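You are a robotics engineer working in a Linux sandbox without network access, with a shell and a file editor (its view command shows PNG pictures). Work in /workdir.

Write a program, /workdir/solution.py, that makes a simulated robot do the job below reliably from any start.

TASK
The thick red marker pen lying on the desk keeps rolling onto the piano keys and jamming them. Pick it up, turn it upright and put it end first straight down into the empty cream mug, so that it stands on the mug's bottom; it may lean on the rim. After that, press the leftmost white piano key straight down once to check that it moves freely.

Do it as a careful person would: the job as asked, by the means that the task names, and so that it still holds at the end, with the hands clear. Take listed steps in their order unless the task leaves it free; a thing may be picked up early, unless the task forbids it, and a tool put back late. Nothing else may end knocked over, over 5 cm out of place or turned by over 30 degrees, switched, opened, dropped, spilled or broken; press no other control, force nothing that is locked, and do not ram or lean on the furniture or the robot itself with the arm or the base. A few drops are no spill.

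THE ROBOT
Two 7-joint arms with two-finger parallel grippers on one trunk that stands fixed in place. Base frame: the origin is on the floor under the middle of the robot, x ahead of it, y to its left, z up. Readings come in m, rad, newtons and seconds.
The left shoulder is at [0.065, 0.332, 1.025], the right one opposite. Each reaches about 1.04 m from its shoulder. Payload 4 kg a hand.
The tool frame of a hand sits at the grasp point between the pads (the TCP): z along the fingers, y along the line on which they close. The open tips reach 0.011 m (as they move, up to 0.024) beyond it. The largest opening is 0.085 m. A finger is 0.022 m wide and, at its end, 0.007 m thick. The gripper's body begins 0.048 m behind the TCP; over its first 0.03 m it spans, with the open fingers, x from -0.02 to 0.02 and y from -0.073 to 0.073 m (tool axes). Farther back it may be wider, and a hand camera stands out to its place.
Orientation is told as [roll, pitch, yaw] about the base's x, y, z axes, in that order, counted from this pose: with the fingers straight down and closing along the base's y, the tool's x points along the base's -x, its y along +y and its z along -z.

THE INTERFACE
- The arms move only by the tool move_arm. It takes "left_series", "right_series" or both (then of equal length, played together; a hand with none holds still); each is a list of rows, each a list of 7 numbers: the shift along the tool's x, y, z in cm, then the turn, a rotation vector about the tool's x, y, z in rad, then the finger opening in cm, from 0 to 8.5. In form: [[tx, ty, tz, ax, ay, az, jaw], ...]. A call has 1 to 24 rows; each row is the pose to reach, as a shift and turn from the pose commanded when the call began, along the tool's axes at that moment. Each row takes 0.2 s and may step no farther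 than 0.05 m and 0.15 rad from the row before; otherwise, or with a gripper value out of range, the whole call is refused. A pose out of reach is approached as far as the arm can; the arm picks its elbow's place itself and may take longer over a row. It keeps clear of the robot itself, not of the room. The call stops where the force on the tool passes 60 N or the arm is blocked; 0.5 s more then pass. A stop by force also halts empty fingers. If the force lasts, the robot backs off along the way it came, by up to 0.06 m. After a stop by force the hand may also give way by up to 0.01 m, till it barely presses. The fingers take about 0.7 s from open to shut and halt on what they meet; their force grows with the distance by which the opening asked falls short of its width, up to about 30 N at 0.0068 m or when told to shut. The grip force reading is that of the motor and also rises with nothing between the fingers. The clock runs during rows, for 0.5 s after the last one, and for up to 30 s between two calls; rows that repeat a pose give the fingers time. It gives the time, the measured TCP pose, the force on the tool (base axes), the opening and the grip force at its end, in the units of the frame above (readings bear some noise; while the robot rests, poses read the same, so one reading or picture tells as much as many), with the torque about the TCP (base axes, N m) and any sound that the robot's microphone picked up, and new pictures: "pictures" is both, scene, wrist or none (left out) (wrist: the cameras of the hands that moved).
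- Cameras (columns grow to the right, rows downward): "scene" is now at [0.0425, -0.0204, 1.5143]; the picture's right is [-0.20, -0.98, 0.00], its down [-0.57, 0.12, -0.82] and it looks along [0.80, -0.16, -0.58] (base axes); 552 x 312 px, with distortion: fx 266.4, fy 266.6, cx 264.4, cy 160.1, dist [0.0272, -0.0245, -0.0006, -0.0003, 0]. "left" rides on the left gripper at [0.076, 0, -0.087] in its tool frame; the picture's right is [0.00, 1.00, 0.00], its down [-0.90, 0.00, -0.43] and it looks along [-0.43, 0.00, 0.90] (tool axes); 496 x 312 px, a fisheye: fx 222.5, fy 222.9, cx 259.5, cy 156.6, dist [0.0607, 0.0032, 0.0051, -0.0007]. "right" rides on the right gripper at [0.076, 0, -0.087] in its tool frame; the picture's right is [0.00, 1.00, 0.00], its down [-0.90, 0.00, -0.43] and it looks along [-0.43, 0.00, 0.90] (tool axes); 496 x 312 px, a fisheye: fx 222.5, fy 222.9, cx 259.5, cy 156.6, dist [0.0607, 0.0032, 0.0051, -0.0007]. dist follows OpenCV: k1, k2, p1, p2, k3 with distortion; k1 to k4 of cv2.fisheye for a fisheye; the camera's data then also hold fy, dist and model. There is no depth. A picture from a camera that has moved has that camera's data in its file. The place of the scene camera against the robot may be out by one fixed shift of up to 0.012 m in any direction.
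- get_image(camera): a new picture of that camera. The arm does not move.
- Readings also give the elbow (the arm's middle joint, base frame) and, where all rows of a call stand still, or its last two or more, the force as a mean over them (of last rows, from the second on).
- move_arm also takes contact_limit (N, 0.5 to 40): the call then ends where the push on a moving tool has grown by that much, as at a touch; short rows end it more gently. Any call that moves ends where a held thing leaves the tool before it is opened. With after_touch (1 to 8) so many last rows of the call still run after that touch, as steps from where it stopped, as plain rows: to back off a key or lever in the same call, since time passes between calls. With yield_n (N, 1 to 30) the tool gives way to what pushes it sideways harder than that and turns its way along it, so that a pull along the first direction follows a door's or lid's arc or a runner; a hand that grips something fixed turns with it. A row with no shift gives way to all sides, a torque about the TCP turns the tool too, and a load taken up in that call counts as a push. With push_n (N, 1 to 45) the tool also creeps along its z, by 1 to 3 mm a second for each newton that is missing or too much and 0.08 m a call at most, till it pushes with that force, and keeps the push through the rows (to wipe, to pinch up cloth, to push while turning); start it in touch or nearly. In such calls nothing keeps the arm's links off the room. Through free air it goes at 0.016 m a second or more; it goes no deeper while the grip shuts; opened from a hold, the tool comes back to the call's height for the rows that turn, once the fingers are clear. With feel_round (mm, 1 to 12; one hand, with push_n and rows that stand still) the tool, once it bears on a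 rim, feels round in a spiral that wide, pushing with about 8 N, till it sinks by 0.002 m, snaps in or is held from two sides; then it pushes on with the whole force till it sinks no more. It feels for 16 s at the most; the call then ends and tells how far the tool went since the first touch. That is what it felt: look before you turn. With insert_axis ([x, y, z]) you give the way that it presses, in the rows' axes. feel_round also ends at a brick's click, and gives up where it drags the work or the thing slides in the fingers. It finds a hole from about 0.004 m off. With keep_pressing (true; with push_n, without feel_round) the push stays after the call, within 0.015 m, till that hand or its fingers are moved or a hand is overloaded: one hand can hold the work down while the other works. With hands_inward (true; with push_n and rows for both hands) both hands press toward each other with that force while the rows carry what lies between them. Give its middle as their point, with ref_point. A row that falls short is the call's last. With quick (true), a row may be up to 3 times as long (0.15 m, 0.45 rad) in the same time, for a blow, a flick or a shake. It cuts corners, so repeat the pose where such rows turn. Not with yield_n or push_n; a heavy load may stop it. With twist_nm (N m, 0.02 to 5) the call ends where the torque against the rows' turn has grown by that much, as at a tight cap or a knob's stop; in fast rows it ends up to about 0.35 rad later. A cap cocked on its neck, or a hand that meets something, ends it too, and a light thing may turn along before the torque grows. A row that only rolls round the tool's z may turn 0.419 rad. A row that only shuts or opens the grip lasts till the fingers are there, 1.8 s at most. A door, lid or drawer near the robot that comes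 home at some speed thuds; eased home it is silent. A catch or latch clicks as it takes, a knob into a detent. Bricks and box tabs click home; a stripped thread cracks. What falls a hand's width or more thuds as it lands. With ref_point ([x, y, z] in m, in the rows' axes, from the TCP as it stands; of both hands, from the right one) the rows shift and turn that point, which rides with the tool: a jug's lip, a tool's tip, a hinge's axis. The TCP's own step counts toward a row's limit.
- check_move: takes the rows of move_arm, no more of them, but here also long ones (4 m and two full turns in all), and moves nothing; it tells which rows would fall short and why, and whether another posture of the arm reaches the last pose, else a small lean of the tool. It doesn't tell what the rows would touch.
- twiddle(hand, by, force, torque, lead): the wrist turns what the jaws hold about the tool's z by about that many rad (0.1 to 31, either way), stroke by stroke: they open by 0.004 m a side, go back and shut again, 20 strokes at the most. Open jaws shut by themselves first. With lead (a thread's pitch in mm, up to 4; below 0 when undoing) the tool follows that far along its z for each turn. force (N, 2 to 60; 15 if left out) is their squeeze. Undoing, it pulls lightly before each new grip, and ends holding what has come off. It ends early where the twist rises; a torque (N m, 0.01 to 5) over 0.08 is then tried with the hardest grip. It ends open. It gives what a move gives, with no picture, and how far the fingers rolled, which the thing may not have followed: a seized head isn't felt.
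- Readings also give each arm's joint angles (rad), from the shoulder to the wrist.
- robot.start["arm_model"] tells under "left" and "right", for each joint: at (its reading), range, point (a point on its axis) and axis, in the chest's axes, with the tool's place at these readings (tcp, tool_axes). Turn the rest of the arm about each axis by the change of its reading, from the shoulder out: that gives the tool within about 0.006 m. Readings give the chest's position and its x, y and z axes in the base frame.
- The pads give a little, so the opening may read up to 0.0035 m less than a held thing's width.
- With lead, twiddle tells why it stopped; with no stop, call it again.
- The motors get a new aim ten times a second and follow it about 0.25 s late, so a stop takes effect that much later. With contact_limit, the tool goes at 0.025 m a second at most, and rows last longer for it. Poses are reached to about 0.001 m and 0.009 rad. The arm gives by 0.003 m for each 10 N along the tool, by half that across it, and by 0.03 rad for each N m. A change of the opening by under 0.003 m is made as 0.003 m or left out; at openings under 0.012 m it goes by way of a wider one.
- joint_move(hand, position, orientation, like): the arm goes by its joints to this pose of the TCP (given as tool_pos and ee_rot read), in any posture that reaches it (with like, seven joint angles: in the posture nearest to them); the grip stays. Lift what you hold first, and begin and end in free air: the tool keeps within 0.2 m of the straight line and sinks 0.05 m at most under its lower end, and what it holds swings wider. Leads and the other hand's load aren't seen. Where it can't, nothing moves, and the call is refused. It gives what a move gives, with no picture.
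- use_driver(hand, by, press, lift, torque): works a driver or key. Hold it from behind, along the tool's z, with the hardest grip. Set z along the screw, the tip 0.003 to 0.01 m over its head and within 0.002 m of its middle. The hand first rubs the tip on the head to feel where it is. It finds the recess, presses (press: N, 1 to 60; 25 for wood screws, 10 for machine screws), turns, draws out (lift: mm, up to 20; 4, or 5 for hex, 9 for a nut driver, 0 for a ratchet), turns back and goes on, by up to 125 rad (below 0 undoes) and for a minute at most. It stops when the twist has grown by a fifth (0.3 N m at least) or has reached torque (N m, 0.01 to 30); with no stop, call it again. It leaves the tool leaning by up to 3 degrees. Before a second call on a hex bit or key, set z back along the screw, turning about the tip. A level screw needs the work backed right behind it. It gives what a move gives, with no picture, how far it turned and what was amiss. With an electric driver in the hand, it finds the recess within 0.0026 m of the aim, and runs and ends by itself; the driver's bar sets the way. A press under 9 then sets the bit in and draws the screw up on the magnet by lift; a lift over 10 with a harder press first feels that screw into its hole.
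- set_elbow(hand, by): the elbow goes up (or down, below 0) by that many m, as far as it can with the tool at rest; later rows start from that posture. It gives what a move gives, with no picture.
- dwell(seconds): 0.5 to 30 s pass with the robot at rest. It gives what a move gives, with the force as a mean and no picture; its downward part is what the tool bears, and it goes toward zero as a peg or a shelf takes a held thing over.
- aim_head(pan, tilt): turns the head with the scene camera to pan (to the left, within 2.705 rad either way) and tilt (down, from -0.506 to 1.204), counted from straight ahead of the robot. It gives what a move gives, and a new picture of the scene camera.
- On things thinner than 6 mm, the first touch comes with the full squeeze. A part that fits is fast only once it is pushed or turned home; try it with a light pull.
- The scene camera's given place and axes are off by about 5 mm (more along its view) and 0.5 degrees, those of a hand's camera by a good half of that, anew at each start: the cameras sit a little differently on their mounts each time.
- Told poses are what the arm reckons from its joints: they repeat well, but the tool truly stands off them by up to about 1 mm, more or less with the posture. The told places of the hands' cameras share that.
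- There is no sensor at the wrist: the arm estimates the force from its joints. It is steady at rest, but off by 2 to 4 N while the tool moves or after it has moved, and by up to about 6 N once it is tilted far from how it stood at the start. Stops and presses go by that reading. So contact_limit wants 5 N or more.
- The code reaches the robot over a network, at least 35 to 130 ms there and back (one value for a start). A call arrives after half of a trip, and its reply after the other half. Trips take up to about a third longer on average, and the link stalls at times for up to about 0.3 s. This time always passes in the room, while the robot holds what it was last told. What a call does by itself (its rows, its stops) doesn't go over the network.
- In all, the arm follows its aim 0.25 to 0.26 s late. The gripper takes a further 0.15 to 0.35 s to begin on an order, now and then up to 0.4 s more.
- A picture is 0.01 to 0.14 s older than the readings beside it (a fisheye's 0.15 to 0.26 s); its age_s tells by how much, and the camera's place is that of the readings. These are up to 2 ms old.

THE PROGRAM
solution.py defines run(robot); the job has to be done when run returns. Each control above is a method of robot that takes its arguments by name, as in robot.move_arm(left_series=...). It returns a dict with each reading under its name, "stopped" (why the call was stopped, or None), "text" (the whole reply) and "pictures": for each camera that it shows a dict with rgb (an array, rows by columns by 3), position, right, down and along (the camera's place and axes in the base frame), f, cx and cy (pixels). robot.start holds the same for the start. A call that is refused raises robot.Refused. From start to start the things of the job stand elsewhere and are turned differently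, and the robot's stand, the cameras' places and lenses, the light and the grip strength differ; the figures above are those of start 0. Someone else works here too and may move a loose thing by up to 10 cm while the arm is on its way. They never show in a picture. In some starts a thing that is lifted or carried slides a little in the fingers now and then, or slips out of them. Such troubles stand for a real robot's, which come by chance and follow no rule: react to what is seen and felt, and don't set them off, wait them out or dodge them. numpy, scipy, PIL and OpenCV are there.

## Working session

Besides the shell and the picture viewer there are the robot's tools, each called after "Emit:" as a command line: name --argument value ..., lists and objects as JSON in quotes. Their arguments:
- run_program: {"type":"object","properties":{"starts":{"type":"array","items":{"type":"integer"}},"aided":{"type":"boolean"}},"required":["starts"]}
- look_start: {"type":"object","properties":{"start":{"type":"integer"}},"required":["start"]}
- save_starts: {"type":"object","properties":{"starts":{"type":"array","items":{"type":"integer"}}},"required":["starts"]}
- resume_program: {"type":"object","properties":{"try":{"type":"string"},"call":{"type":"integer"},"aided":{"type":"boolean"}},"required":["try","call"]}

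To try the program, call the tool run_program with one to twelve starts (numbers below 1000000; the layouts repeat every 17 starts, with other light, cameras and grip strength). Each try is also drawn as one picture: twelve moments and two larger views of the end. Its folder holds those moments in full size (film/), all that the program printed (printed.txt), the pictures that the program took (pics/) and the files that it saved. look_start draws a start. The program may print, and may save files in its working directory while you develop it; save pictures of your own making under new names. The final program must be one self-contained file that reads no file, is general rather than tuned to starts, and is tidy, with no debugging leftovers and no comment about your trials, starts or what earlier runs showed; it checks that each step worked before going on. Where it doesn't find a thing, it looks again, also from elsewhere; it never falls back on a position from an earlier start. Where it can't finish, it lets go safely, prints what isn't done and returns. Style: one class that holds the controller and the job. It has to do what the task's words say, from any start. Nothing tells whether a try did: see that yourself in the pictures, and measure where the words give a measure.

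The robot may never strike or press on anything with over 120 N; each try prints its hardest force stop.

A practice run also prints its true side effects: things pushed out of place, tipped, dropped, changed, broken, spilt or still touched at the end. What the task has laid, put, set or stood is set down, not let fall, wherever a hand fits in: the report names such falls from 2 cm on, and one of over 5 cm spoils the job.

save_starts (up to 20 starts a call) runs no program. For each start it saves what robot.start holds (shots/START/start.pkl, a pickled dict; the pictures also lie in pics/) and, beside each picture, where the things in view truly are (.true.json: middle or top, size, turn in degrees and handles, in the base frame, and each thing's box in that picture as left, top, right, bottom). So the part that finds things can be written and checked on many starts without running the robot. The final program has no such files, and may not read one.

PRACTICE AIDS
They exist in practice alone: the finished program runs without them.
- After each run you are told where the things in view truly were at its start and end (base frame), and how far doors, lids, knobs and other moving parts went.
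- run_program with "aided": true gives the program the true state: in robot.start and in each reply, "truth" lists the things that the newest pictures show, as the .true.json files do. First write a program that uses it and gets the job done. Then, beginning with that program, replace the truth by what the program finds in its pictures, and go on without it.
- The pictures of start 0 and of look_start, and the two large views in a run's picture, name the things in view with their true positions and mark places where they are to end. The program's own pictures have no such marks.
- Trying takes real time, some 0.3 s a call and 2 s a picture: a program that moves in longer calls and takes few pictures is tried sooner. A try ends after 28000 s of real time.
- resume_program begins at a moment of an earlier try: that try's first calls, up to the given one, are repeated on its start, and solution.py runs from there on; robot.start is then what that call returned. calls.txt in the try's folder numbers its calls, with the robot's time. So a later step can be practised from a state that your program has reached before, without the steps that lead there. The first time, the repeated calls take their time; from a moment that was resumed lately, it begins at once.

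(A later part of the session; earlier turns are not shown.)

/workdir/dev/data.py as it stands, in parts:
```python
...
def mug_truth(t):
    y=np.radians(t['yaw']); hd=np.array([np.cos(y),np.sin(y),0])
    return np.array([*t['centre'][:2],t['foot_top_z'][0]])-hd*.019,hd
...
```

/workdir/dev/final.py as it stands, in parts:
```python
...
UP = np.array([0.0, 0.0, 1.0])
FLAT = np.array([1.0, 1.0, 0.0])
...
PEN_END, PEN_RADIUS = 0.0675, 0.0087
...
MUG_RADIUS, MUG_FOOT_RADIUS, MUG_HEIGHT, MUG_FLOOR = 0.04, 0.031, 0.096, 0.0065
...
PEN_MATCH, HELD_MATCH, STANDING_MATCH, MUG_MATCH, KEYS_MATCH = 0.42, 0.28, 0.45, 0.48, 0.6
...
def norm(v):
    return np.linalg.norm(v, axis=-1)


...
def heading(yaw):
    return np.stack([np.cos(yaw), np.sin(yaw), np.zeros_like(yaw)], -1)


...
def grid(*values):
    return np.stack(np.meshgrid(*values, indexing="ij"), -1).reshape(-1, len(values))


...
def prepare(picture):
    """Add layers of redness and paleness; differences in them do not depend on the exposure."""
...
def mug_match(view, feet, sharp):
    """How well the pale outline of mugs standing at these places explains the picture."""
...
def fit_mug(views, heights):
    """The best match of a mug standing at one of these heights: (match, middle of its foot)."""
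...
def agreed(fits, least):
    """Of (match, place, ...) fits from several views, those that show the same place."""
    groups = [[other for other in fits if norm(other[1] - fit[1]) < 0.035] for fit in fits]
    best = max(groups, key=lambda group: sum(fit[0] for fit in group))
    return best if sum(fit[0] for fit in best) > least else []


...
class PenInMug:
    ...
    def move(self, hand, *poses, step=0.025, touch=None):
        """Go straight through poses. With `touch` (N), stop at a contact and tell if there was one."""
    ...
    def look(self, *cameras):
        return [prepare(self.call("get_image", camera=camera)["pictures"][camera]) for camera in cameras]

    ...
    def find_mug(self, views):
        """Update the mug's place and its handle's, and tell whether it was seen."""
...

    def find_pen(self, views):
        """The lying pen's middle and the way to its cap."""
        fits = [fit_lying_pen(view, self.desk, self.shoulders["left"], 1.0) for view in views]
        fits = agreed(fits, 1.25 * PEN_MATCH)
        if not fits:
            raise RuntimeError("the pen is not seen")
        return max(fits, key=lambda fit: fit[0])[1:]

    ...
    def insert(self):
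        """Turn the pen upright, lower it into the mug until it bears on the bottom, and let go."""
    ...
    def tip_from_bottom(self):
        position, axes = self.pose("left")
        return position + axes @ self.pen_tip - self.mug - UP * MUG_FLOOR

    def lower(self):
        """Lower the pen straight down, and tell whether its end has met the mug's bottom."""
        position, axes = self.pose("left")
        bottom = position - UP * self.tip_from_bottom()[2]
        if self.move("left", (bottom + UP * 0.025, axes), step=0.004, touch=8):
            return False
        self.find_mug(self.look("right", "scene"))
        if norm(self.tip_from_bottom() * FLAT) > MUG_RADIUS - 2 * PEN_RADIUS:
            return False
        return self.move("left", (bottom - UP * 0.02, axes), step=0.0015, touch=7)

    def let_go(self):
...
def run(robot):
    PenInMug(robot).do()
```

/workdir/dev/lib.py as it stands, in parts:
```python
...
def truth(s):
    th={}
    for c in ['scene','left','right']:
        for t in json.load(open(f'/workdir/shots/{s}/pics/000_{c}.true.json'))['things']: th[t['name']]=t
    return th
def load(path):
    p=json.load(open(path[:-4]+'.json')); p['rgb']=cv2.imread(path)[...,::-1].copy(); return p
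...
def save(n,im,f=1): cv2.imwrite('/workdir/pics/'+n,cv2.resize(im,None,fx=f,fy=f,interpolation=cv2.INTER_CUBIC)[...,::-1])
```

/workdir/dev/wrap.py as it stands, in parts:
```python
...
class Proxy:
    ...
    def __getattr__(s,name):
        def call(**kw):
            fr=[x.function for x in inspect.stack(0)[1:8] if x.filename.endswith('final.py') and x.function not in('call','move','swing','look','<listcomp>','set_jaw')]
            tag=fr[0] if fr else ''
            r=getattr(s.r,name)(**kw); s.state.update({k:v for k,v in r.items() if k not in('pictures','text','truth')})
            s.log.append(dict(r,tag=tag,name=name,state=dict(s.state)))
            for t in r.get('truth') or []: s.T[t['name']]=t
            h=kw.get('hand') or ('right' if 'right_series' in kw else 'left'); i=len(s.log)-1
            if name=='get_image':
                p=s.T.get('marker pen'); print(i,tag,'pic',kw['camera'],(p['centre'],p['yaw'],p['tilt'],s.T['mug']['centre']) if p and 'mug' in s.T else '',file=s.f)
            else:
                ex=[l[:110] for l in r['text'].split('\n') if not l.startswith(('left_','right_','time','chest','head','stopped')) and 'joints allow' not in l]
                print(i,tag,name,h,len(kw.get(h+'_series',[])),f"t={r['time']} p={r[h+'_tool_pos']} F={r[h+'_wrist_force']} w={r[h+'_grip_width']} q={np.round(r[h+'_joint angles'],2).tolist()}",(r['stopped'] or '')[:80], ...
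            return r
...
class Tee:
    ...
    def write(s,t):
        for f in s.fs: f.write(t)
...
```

```bash
cd /workdir/dev; cat > d1037.py <<'E'
import sys,glob,numpy as np,cv2
import final as F, lib
T=lib.truth(0)
for k,v in T.items(): print(k,v)
d='/workdir/runs/022_start1037/pics/'
desk=None
for k,v in T.items():
    if 'mug' in k: desk=v.get('middle',v.get('top'))
print(desk)
E
python3 d1037.py | cut -c1-250; python3 - <<'E'
import sys; sys.path.insert(0,'/workdir/dev')
import lib,numpy as np,cv2
d='/workdir/runs/022_start1037/pics/'
rows=[]
for a,b in (('031_right','032_scene'),('035_right','036_scene'),('041_right','042_scene')):
    A=lib.load(d+a+'.png')['rgb'];B=lib.load(d+b+'.png')['rgb']
    rows.append(np.hstack([A,B]))
lib.save('m1037.png',np.vstack(rows),1.3)
E
```

```text
marker pen {'name': 'marker pen', 'centre': [0.692, 0.214, 0.939], 'size': [0.135, 0.02, 0.018], 'yaw': -22.0, 'tilt': 0, 'foot_top_z': [0.93, 0.948], 'box': [390, 217, 407, 235]}
mug {'name': 'mug', 'centre': [0.909, 0.154, 0.977], 'size': [0.116, 0.078, 0.095], 'yaw': -93.0, 'tilt': 0, 'foot_top_z': [0.93, 1.025], 'handles': [[0.907, 0.1, 0.985]], 'box': [331, 278, 359, 311]}
bottom c piano key {'name': 'bottom c piano key', 'centre': [0.574, -0.082, 0.869], 'handles': [[0.537, -0.084, 0.88]], 'moves': 'turns', 'axis': [0.0, -1.0, 0.0], 'pivot': [0.67, -0.084, 0.875], 'now': -0.0, 'shut_open': [0.0, 4.0], 'box': [270, 164
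bottom d piano key {'name': 'bottom d piano key', 'centre': [0.574, -0.107, 0.869], 'handles': [[0.537, -0.107, 0.88]], 'moves': 'turns', 'axis': [0.0, -1.0, 0.0], 'pivot': [0.67, -0.107, 0.875], 'now': -0.0, 'shut_open': [0.0, 4.0], 'box': [261, 164
bottom e piano key {'name': 'bottom e piano key', 'centre': [0.574, -0.133, 0.869], 'handles': [[0.537, -0.131, 0.88]], 'moves': 'turns', 'axis': [0.0, -1.0, 0.0], 'pivot': [0.67, -0.131, 0.875], 'now': -0.0, 'shut_open': [0.0, 4.0], 'box': [250, 164
bottom f piano key {'name': 'bottom f piano key', 'centre': [0.573, -0.152, 0.869], 'handles': [[0.537, -0.154, 0.88]], 'moves': 'turns', 'axis': [0.0, -1.0, 0.0], 'pivot': [0.67, -0.154, 0.875], 'now': -0.0, 'shut_open': [0.0, 4.0], 'box': [239, 164
bottom g piano key {'name': 'bottom g piano key', 'centre': [0.572, -0.177, 0.869], 'handles': [[0.537, -0.177, 0.88]], 'moves': 'turns', 'axis': [0.0, -1.0, 0.0], 'pivot': [0.67, -0.177, 0.875], 'now': -0.0, 'shut_open': [0.0, 4.0], 'box': [228, 164
bottom a piano key {'name': 'bottom a piano key', 'centre': [0.572, -0.202, 0.869], 'handles': [[0.537, -0.201, 0.88]], 'moves': 'turns', 'axis': [0.0, -1.0, 0.0], 'pivot': [0.67, -0.201, 0.875], 'now': -0.0, 'shut_open': [0.0, 4.0], 'box': [218, 164
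bottom d sharp piano key {'name': 'bottom d sharp piano key', 'centre': [0.61, -0.121, 0.878], 'handles': [[0.588, -0.121, 0.89]], 'moves': 'turns', 'axis': [0.0, -1.0, 0.0], 'pivot': [0.67, -0.121, 0.875], 'now': -0.0, 'shut_open': [0.0, 4.0], 'box'
bottom c sharp piano key {'name': 'bottom c sharp piano key', 'centre': [0.61, -0.093, 0.878], 'handles': [[0.588, -0.093, 0.89]], 'moves': 'turns', 'axis': [0.0, -1.0, 0.0], 'pivot': [0.67, -0.093, 0.875], 'now': -0.0, 'shut_open': [0.0, 4.0], 'box'
bottom b piano key {'name': 'bottom b piano key', 'centre': [0.573, -0.227, 0.869], 'handles': [[0.537, -0.224, 0.88]], 'moves': 'turns', 'axis': [0.0, -1.0, 0.0], 'pivot': [0.67, -0.224, 0.875], 'now': -0.0, 'shut_open': [0.0, 4.0], 'box': [207, 164
bottom f sharp piano key {'name': 'bottom f sharp piano key', 'centre': [0.61, -0.163, 0.878], 'handles': [[0.588, -0.163, 0.89]], 'moves': 'turns', 'axis': [0.0, -1.0, 0.0], 'pivot': [0.67, -0.163, 0.875], 'now': -0.0, 'shut_open': [0.0, 4.0], 'box'
modulation wheel {'name': 'modulation wheel', 'centre': [0.598, -0.039, 0.874], 'handles': [[0.598, -0.039, 0.903]], 'moves': 'turns', 'axis': [0.0, 1.0, 0.0], 'pivot': [0.598, -0.039, 0.873], 'now': 0.0, 'shut_open': [0.0, 40.0], 'box': [290, 191, 2
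bottom g sharp piano key {'name': 'bottom g sharp piano key', 'centre': [0.61, -0.189, 0.878], 'handles': [[0.588, -0.189, 0.89]], 'moves': 'turns', 'axis': [0.0, -1.0, 0.0], 'pivot': [0.67, -0.189, 0.875], 'now': -0.0, 'shut_open': [0.0, 4.0], 'box'
low c piano key {'name': 'low c piano key', 'centre': [0.574, -0.246, 0.869], 'handles': [[0.537, -0.248, 0.88]], 'moves': 'turns', 'axis': [0.0, -1.0, 0.0], 'pivot': [0.67, -0.248, 0.875], 'now': -0.0, 'shut_open': [0.0, 4.0], 'box': [197, 164, 213,
pitch wheel {'name': 'pitch wheel', 'centre': [0.598, -0.004, 0.874], 'handles': [[0.598, -0.004, 0.903]], 'moves': 'turns', 'axis': [0.0, 1.0, 0.0], 'pivot': [0.598, -0.004, 0.873], 'now': 0.0, 'shut_open': [0.0, 40.0], 'box': [305, 191, 314, 209]}
None
```

View /workdir/pics/m1037.png

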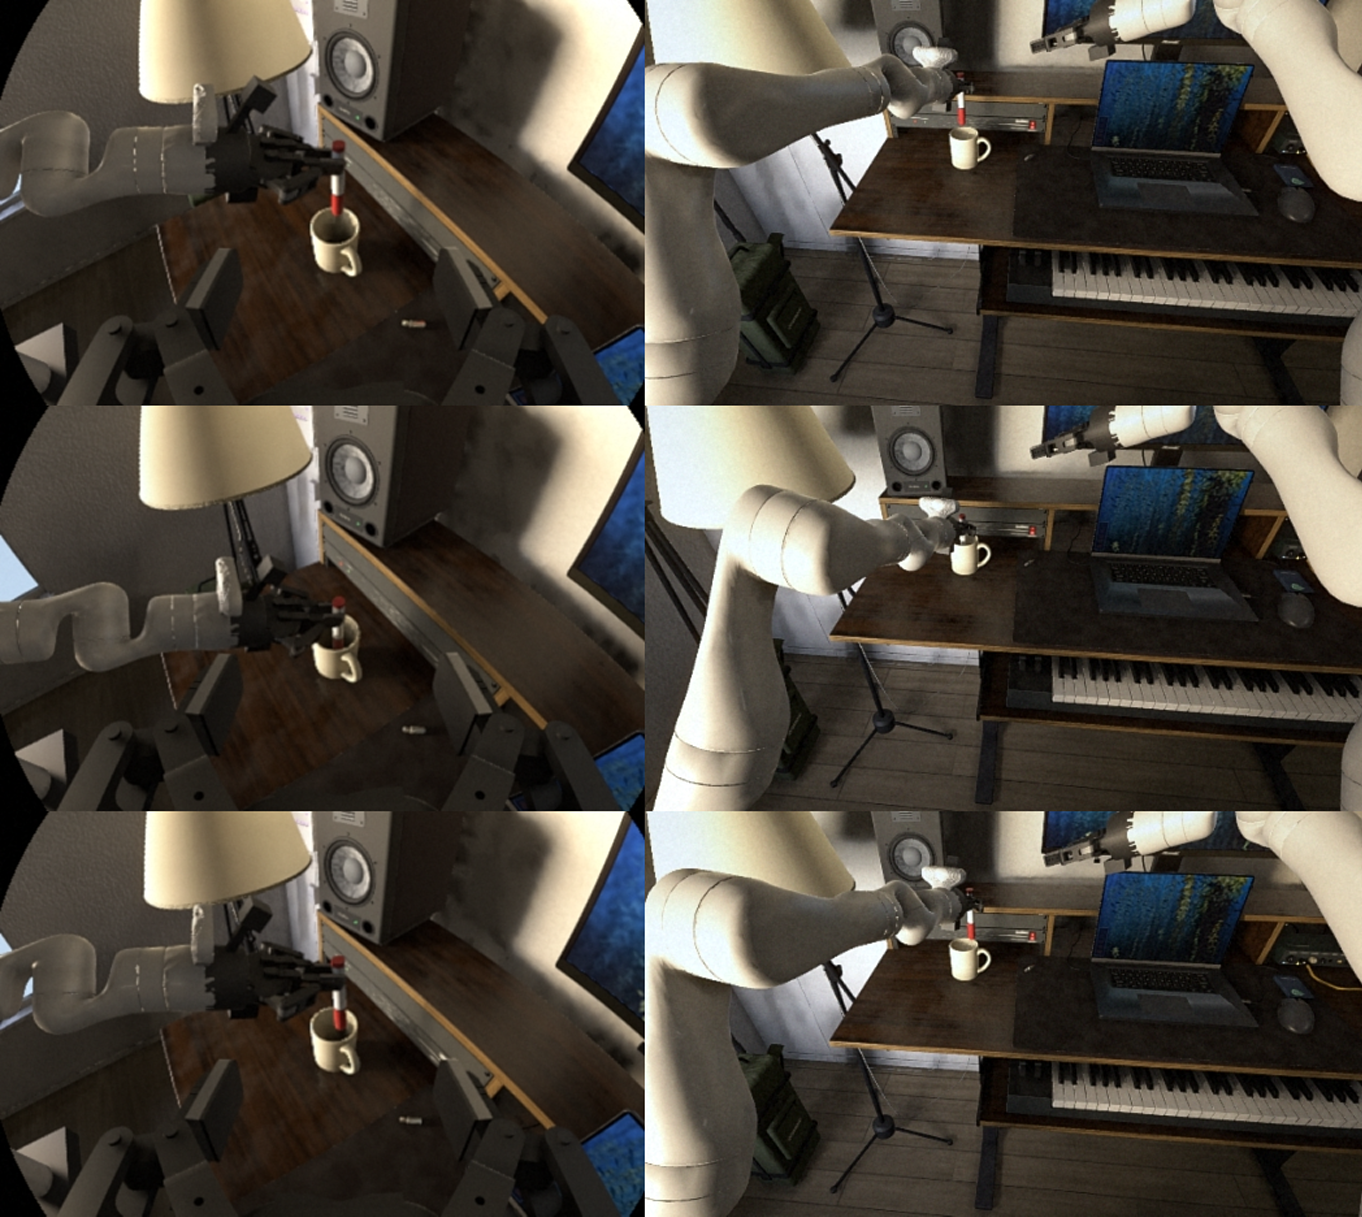

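```bash
cd /workdir/dev; cat > d1037.py <<'E'
import sys,glob,numpy as np,cv2,re
import final as F, lib
np.set_printoptions(precision=4,suppress=True)
d='/workdir/runs/022_start1037/pics/'
fs=sorted(glob.glob(d+'*.png'))
for f in fs[3:60]:
    if 'left' in f: continue
    v=F.prepare(lib.load(f))
    m,foot=F.fit_mug([v],[0.930])
    print(f[-13:],round(m,2),foot-[0.909,0.154,0.93])
E
python3 d1037.py; cat data.py | head -60
```

```text
004_scene.png 0.66 [0.0123 0.0132 0.    ]
006_scene.png 0.66 [0.0123 0.0131 0.    ]
007_right.png 0.49 [0.0064 0.0276 0.    ]
024_scene.png 0.64 [0.0123 0.0134 0.    ]
025_right.png 0.49 [0.0061 0.0273 0.    ]
031_right.png 0.62 [0.0014 0.0226 0.    ]
032_scene.png 0.66 [0.0123 0.0128 0.    ]
035_right.png 0.4 [-0.0101 -0.0097  0.    ]
036_scene.png 0.5 [0.0065 0.0068 0.    ]
041_right.png 0.57 [0.0042 0.0248 0.    ]
042_scene.png 0.67 [0.0123 0.0131 0.    ]
046_right.png 0.63 [0.0014 0.0207 0.    ]
047_scene.png 0.66 [0.0123 0.0128 0.    ]
050_right.png 0.4 [-0.0101 -0.0091  0.    ]
051_scene.png 0.51 [0.0104 0.0103 0.    ]
056_right.png 0.57 [0.0017 0.0216 0.    ]
057_scene.png 0.67 [0.0123 0.0131 0.    ]
061_right.png 0.62 [0.0017 0.0207 0.    ]
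062_scene.png 0.66 [0.0123 0.0131 0.    ]
065_right.png 0.39 [-0.0111 -0.0106  0.    ]
066_scene.png 0.46 [0.0126 0.0087 0.    ]
071_right.png 0.56 [0.0014 0.021  0.    ]
072_scene.png 0.67 [0.0123 0.0131 0.    ]
090_scene.png 0.66 [0.0123 0.0131 0.    ]
092_scene.png 0.66 [0.0123 0.0131 0.    ]
093_right.png 0.51 [0.0064 0.0279 0.    ]
109_scene.png 0.65 [0.0123 0.0131 0.    ]
110_right.png 0.49 [0.0064 0.0276 0.    ]
115_right.png 0.62 [0.0008 0.0201 0.    ]
116_scene.png 0.66 [0.0123 0.0128 0.    ]
118_right.png 0.4 [-0.0095 -0.0094  0.    ]
119_scene.png 0.54 [0.0065 0.0078 0.    ]
123_right.png 0.59 [0.0008 0.0198 0.    ]
124_scene.png 0.67 [0.0123 0.0131 0.    ]
127_right.png 0.62 [0.002 0.021 0.   ]
128_scene.png 0.66 [0.0124 0.0128 0.    ]
130_right.png 0.39 [-0.0101 -0.0094  0.    ]
131_scene.png 0.47 [0.0076 0.0068 0.    ]
135_right.png 0.6 [0.0001 0.021  0.    ]
136_scene.png 0.67 [0.0123 0.0131 0.    ]
139_right.png 0.62 [0.0006 0.0226 0.    ]
140_scene.png 0.67 [0.0123 0.0131 0.    ]
142_right.png 0.39 [-0.0107 -0.01    0.    ]
143_scene.png 0.47 [0.0095 0.0074 0.    ]
147_right.png 0.6 [0.0014 0.021  0.    ]
148_scene.png 0.67 [0.0123 0.0131 0.    ]
from lib import *
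import glob
def frames(pat='00[45]*'):
    """every logged picture with the truth that came with it"""
    for f in sorted(glob.glob(f'/workdir/runs/{pat}/log.pkl')):
        T={}
        for i,r in enumerate(pickle.load(open(f,'rb'))):
            for t in r.get('truth') or []: T[t['name']]=t
            for c,p in (r.get('pictures') or {}).items():
                yield dict(run=f.split('/')[-2],i=i,tag=r['tag'],cam=c,pic=p,T=dict(T),state=r.get('state',r))
def mug_truth(t):
    y=np.radians(t['yaw']); hd=np.array([np.cos(y),np.sin(y),0])
    return np.array([*t['centre'][:2],t['foot_top_z'][0]])-hd*.019,hd
def pen_truth(t):
    y=np.radians(t['yaw']); return np.array([*t['centre'][:2],.939]),np.array([np.cos(y),np.sin(y),0])
```

```bash
cd /workdir/dev; ls ../runs | wc -l; ls ../runs | tail -50 | tr '\n' ' '; cat > t_mid.py <<'E'
import sys,glob,os,numpy as np,pickle
import final as F, lib
from data import mug_truth
from multiprocessing import Pool
np.set_printoptions(precision=3,suppress=True)
def job(run):
    s=int(run.split('start')[-1])%17
    T=lib.truth(s)
    if 'mug' not in T: return []
    foot,_=mug_truth(T['mug']); desk=foot[2]
    fs=sorted(glob.glob(run+'/pics/*.png'))
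    out=[];prev=None
    for a,b in zip(fs,fs[1:]):
        if a.endswith('right.png') and b.endswith('scene.png') and int(os.path.basename(b)[:3])==int(os.path.basename(a)[:3])+1 and os.path.basename(a)[:3]!='000':
            vs=[F.prepare(lib.load(x)) for x in (a,b)]
            fits=[(*F.fit_mug([v],[desk]),v) for v in vs]
            same=prev is not None and F.norm(prev[0]-vs[0]['eye'])<0.002
            g=F.agreed(fits,1.25*F.MUG_MATCH)
            est=np.average([f for _,f,_ in g],0,[(m/F.norm(f-v['eye']))**2 for m,f,v in g]) if g else None
            if same and prev[1] is not None:
                feet=prev[1]+F.grid(*[np.arange(-0.012,0.0121,0.003)]*2,[0])
                loc=[F.mug_match(v,feet,True).max() for v in vs]
                # the same test at wrong places, as if the mug had been moved
                wrong=[]
                for d in (0.03,0.05,0.08):
                    wrong.append(max(max(F.mug_match(v,feet+d*F.heading(np.array(y)),True).max() for v in vs) for y in np.arange(8)*np.pi/4))
                out.append((os.path.basename(run),os.path.basename(a)[:3],[round(f[0],2) for f in fits],np.round(loc,2).tolist(),np.round(wrong,2).tolist(),
                  None if est is None else round(float(F.norm(est-prev[1]))*1000), round(float(F.norm(prev[1]-foot))*1000)))
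            prev=(vs[0]['eye'],est)
    return out
if __name__=='__main__':
    runs=sorted(glob.glob('/workdir/runs/019_*')+glob.glob('/workdir/runs/02*_*'))
    with Pool(os.cpu_count()) as p:
        for o in p.imap(job,runs):
            for r in o[:3]: print(*r)
E
nproc; time python3 t_mid.py
```

```text
91
014_start1004 014_start1005 014_start1006 014_start1007 014_start1008 014_start1009 014_start1010 014_start1011 015_start1009 016_start1012 016_start1013 016_start1014 016_start1015 016_start1016 016_start1017 016_start1018 016_start1019 016_start1020 016_start1021 016_start1026 016_start1027 017_start1026 018_start1026 019_start1019 019_start1026 020_start1026 021_start1022 021_start1023 021_start1024 021_start1025 021_start1028 021_start1029 021_start1030 021_start1031 021_start1032 021_start1033 021_start1034 021_start1035 022_start1036 022_start1037 022_start1038 022_start1039 022_start1041 022_start1042 022_start1043 022_start1044 022_start1047 022_start1051 022_start1052 022_start1058 2
021_start1022 058 [0.52, 0.31] [0.5199999809265137, 0.3100000023841858] [0.3499999940395355, 0.23000000417232513, 0.17000000178813934] None 2
021_start1023 036 [0.55, 0.66] [0.5299999713897705, 0.6499999761581421] [0.5699999928474426, 0.23999999463558197, 0.25999999046325684] 2 6
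021_start1025 069 [0.5, 0.59] [0.49000000953674316, 0.5899999737739563] [0.5899999737739563, 0.20999999344348907, 0.15000000596046448] 2 2
021_start1028 040 [0.43, 0.74] [0.4300000071525574, 0.7300000190734863] [0.6200000047683716, 0.33000001311302185, 0.3799999952316284] 3 11
021_start1029 035 [0.66, 0.57] [0.6200000047683716, 0.5199999809265137] [0.5699999928474426, 0.25, 0.12999999523162842] 2 2
021_start1030 069 [0.6, 0.58] [0.5799999833106995, 0.5699999928474426] [0.36000001430511475, 0.18000000715255737, 0.1899999976158142] 3 7
021_start1031 050 [0.47, 0.61] [0.4699999988079071, 0.6100000143051147] [0.5400000214576721, 0.23999999463558197, 0.17000000178813934] 1 2
021_start1032 036 [0.69, 0.68] [0.6899999976158142, 0.6800000071525574] [0.6499999761581421, 0.4399999976158142, 0.23999999463558197] 1 4
021_start1032 040 [0.56, 0.53] [0.550000011920929, 0.5299999713897705] [0.5199999809265137, 0.3400000035762787, 0.20999999344348907] 3 5
021_start1033 068 [0.64, 0.67] [0.6399999856948853, 0.6600000262260437] [0.6600000262260437, 0.3799999952316284, 0.15000000596046448] 0 7
021_start1033 071 [0.59, 0.37] [0.5899999737739563, 0.3700000047683716] [0.4300000071525574, 0.27000001072883606, 0.1599999964237213] 4 7
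021_start1034 056 [0.59, 0.82] [0.5699999928474426, 0.8199999928474426] [0.8199999928474426, 0.49000000953674316, 0.23000000417232513] 0 15
021_start1034 059 [0.47, 0.74] [0.46000000834465027, 0.7400000095367432] [0.7300000190734863, 0.4300000071525574, 0.23999999463558197] 3 15
021_start1035 035 [0.44, 0.81] [0.4099999964237213, 0.8100000023841858] [0.6399999856948853, 0.4300000071525574, 0.18000000715255737] 4 2
022_start1036 036 [0.57, 0.61] [0.550000011920929, 0.6100000143051147] [0.4000000059604645, 0.27000001072883606, 0.2199999988079071] 2 8
022_start1037 035 [0.4, 0.5] [0.44999998807907104, 0.49000000953674316] [0.4699999988079071, 0.36000001430511475, 0.1899999976158142] 27 3
022_start1037 050 [0.4, 0.51] [0.4300000071525574, 0.5] [0.49000000953674316, 0.28999999165534973, 0.17000000178813934] 24 3
022_start1037 065 [0.39, 0.46] [0.44999998807907104, 0.46000000834465027] [0.46000000834465027, 0.3199999928474426, 0.18000000715255737] 26 3
022_start1038 051 [0.44, 0.55] [0.41999998688697815, 0.550000011920929] [0.550000011920929, 0.33000001311302185, 0.25] 4 10
022_start1039 038 [0.59, 0.43] [0.5799999833106995, 0.4300000071525574] [0.41999998688697815, 0.25999999046325684, 0.1899999976158142] 9 2
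022_start1041 035 [0.55, 0.58] [0.550000011920929, 0.5699999928474426] [0.4300000071525574, 0.28999999165534973, 0.25] 2 3
022_start1042 070 [0.53, 0.64] [0.5, 0.6299999952316284] [0.5699999928474426, 0.3199999928474426, 0.28999999165534973] 3 9
022_start1043 039 [0.55, 0.59] [0.5400000214576721, 0.5899999737739563] [0.5400000214576721, 0.3100000023841858, 0.23000000417232513] 2 6
022_start1044 036 [0.64, 0.83] [0.6000000238418579, 0.8299999833106995] [0.7599999904632568, 0.3400000035762787, 0.1599999964237213] 1 5
022_start1044 040 [0.52, 0.76] [0.5, 0.75] [0.6800000071525574, 0.25999999046325684, 0.15000000596046448] 3 4
022_start1047 035 [0.72, 0.64] [0.7200000286102295, 0.6399999856948853] [0.6399999856948853, 0.4300000071525574, 0.1899999976158142] 1 1
022_start1047 039 [0.57, 0.58] [0.5600000023841858, 0.5699999928474426] [0.5199999809265137, 0.27000001072883606, 0.17000000178813934] 4 2
022_start1051 035 [0.39, 0.65] [0.3700000047683716, 0.6399999856948853] [0.5899999737739563, 0.3700000047683716, 0.20000000298023224] 4 13
022_start1052 037 [0.47, 0.71] [0.46000000834465027, 0.7099999785423279] [0.6100000143051147, 0.4099999964237213, 0.20000000298023224] 5 4
022_start1058 035 [0.56, 0.68] [0.5299999713897705, 0.6700000166893005] [0.6700000166893005, 0.3400000035762787, 0.25] 3 9
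real	0m34.197s
user	0m46.803s
sys	0m3.232s
```

```bash
cd /workdir/dev; cp final.py final_v22.py; python3 - <<'E'
s=open('final.py').read()
a='''        self.find_mug(self.look("right", "scene"))
        if norm(self.tip_from_bottom() * FLAT) > MUG_RADIUS - 2 * PEN_RADIUS:
            return False
        return self.move("left", (bottom - UP * 0.02, axes), step=0.0015, touch=7)
'''
b='''        return not self.mug_is_elsewhere() and self.move("left", (bottom - UP * 0.02, axes), step=0.0015, touch=7)
'''
assert s.count(a)==1; s=s.replace(a,b)
a='''    def find_pen(self, views):
'''
b='''    def mug_is_elsewhere(self):
        """Whether the mug has been moved from under the hand, which hides a part of it and blurs the fit."""
        fits = agreed([fit_mug([view], [self.desk]) for view in self.look("right", "scene")], 1.25 * MUG_MATCH)
        return bool(fits) and all(norm(foot - self.mug) > MUG_RADIUS - PEN_RADIUS / 2 for _, foot in fits)

'''+a
assert s.count(a)==1; s=s.replace(a,b)
open('final.py','w').write(s)
E
diff final_v22.py final.py; awk 'length>120' final.py
cat > t_mid2.py <<'E'
import glob,os,numpy as np
import final as F, lib
from data import mug_truth
from multiprocessing import Pool
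def job(run):
    T=lib.truth(int(run.split('start')[-1])%17)
    if 'mug' not in T: return []
    desk=mug_truth(T['mug'])[0][2]
    fs=sorted(glob.glob(run+'/pics/*.png')); out=[];prev=None
    for a,b in zip(fs,fs[1:]):
        if a.endswith('right.png') and b.endswith('scene.png') and int(os.path.basename(b)[:3])==int(os.path.basename(a)[:3])+1 and os.path.basename(a)[:3]!='000':
            vs=[F.prepare(lib.load(x)) for x in (a,b)]
            fits=[(*F.fit_mug([v],[desk]),v) for v in vs]
            g=F.agreed(fits,1.25*F.MUG_MATCH)
            est=np.average([f for _,f,_ in g],0,[(m/F.norm(f-v['eye']))**2 for m,f,v in g]) if g else None
            if prev is not None and F.norm(prev[0]-vs[0]['eye'])<0.002 and prev[1] is not None:
                el=lambda mug: bool(g) and all(F.norm(f-mug)>F.MUG_RADIUS-F.PEN_RADIUS/2 for _,f,_ in g)
                caught=np.mean([el(prev[1]+d*F.heading(np.array(y))) for d in (0.05,0.06,0.08,0.1) for y in np.arange(8)*np.pi/4])
                out.append((el(prev[1]),caught,min([F.norm(f-prev[1]) for _,f,_ in g],default=0)))
            prev=(vs[0]['eye'],est)
    return out
if __name__=='__main__':
    runs=sorted(glob.glob('/workdir/runs/01[3-9]_*')+glob.glob('/workdir/runs/02*_*'))
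    with Pool(2) as p: R=np.array(sum(p.map(job,runs),[]),float)
    print(len(R),'false alarms',R[:,0].sum(),'moves caught',R[:,1].mean(),'largest nearest offset',R[:,2].max())
E
python3 t_mid2.py; cp final.py ../solution.py
```

```text
579a580,584
>     def mug_is_elsewhere(self):
>         """Whether the mug has been moved from under the hand, which hides a part of it and blurs the fit."""
>         fits = agreed([fit_mug([view], [self.desk]) for view in self.look("right", "scene")], 1.25 * MUG_MATCH)
>         return bool(fits) and all(norm(foot - self.mug) > MUG_RADIUS - PEN_RADIUS / 2 for _, foot in fits)
> 
759,762c764
<         self.find_mug(self.look("right", "scene"))
<         if norm(self.tip_from_bottom() * FLAT) > MUG_RADIUS - 2 * PEN_RADIUS:
<             return False
<         return self.move("left", (bottom - UP * 0.02, axes), step=0.0015, touch=7)
---
>         return not self.mug_is_elsewhere() and self.move("left", (bottom - UP * 0.02, axes), step=0.0015, touch=7)
72 false alarms 0.0 moves caught 0.953125 largest nearest offset 0.014172070990653625
```

Emit:
run_program --starts '[1037]'

```text
start 1037: the program ran to its end; ended at 131 s after 60 calls; force stops 0; side effects: none; picture: runs/023_start1037/film.png
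truly, at the start (base frame, m): marker pen middle [0.692, 0.214, 0.939], turned -22.0 degrees; mug middle [0.909, 0.154, 0.977], turned -93.0 degrees; bottom c piano key middle [0.574, -0.082, 0.869], turned to -0.0 degrees (shut 0.0, open 4.0); bottom e piano key middle [0.574, -0.133, 0.869], turned to -0.0 degrees (shut 0.0, open 4.0); bottom d piano key middle [0.574, -0.107, 0.869], turned to -0.0 degrees (shut 0.0, open 4.0); bottom f piano key middle [0.573, -0.152, 0.869], turned to -0.0 degrees (shut 0.0, open 4.0); bottom g piano key middle [0.572, -0.177, 0.869], turned to -0.0 degrees (shut 0.0, open 4.0); bottom a piano key middle [0.572, -0.202, 0.869], turned to -0.0 degrees (shut 0.0, open 4.0); bottom b piano key middle [0.573, -0.227, 0.869], turned to -0.0 degrees (shut 0.0, open 4.0); bottom d sharp piano key middle [0.61, -0.121, 0.878], turned to -0.0 degrees (shut 0.0, open 4.0); bottom c sharp piano key middle [0.61, -0.093, 0.878], turned to -0.0 degrees (shut 0.0, open 4.0); bottom f sharp piano key middle [0.61, -0.163, 0.878], turned to -0.0 degrees (shut 0.0, open 4.0); modulation wheel middle [0.598, -0.039, 0.874], turned to 0.0 degrees (shut 0.0, open 40.0); low c piano key middle [0.574, -0.246, 0.869], turned to -0.0 degrees (shut 0.0, open 4.0); bottom g sharp piano key middle [0.61, -0.189, 0.878], turned to -0.0 degrees (shut 0.0, open 4.0); bottom a sharp piano key middle [0.61, -0.216, 0.878], turned to -0.0 degrees (shut 0.0, open 4.0)
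truly, at the end (base frame, m): marker pen middle [0.917, 0.176, 1.004], turned -14.0 degrees; mug middle [0.909, 0.154, 0.977], turned -93.0 degrees; bottom c piano key middle [0.574, -0.082, 0.869], turned to -0.0 degrees (shut 0.0, open 4.0); low d piano key middle [0.574, -0.271, 0.869], turned to -0.0 degrees (shut 0.0, open 4.0); low c piano key middle [0.574, -0.246, 0.869], turned to -0.0 degrees (shut 0.0, open 4.0); low e piano key middle [0.574, -0.297, 0.869], turned to -0.0 degrees (shut 0.0, open 4.0); bottom b piano key middle [0.573, -0.227, 0.869], turned to -0.0 degrees (shut 0.0, open 4.0); low f piano key middle [0.573, -0.316, 0.869], turned to -0.0 degrees (shut 0.0, open 4.0); low c sharp piano key middle [0.61, -0.258, 0.878], turned to -0.0 degrees (shut 0.0, open 4.0); low d sharp piano key middle [0.61, -0.285, 0.878], turned to -0.0 degrees (shut 0.0, open 4.0); bottom a piano key middle [0.572, -0.202, 0.869], turned to -0.0 degrees (shut 0.0, open 4.0); low g piano key middle [0.572, -0.341, 0.869], turned to -0.0 degrees (shut 0.0, open 4.0); bottom a sharp piano key middle [0.61, -0.216, 0.878], turned to -0.0 degrees (shut 0.0, open 4.0); low f sharp piano key middle [0.61, -0.327, 0.878], turned to -0.0 degrees (shut 0.0, open 4.0); bottom g piano key middle [0.572, -0.177, 0.869], turned to -0.0 degrees (shut 0.0, open 4.0); low a piano key middle [0.572, -0.366, 0.869], turned to -0.0 degrees (shut 0.0, open 4.0)
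truly, parts that move: bottom c piano key turns from 0 (shut) to 4 (open) degrees: -0 at the start, -0 to 3.7 on the way, -0 at the end; bottom e piano key turns from 0 (shut) to 4 (open) degrees: -0 at the start, -0 to -0 on the way, -0 at the end; bottom d piano key turns from 0 (shut) to 4 (open) degrees: -0 at the start, -0 to -0 on the way, -0 at the end; bottom f piano key turns from 0 (shut) to 4 (open) degrees: -0 at the start, -0 to -0 on the way, -0 at the end; bottom g piano key turns from 0 (shut) to 4 (open) degrees: -0 at the start, -0 to -0 on the way, -0 at the end; bottom a piano key turns from 0 (shut) to 4 (open) degrees: -0 at the start, -0 to -0 on the way, -0 at the end; bottom b piano key turns from 0 (shut) to 4 (open) degrees: -0 at the start, -0 to -0 on the way, -0 at the end; bottom d sharp piano key turns from 0 (shut) to 4 (open) degrees: -0 at the start, -0 to -0 on the way, -0 at the end
Done: the pen is in the mug and the key moves.
```

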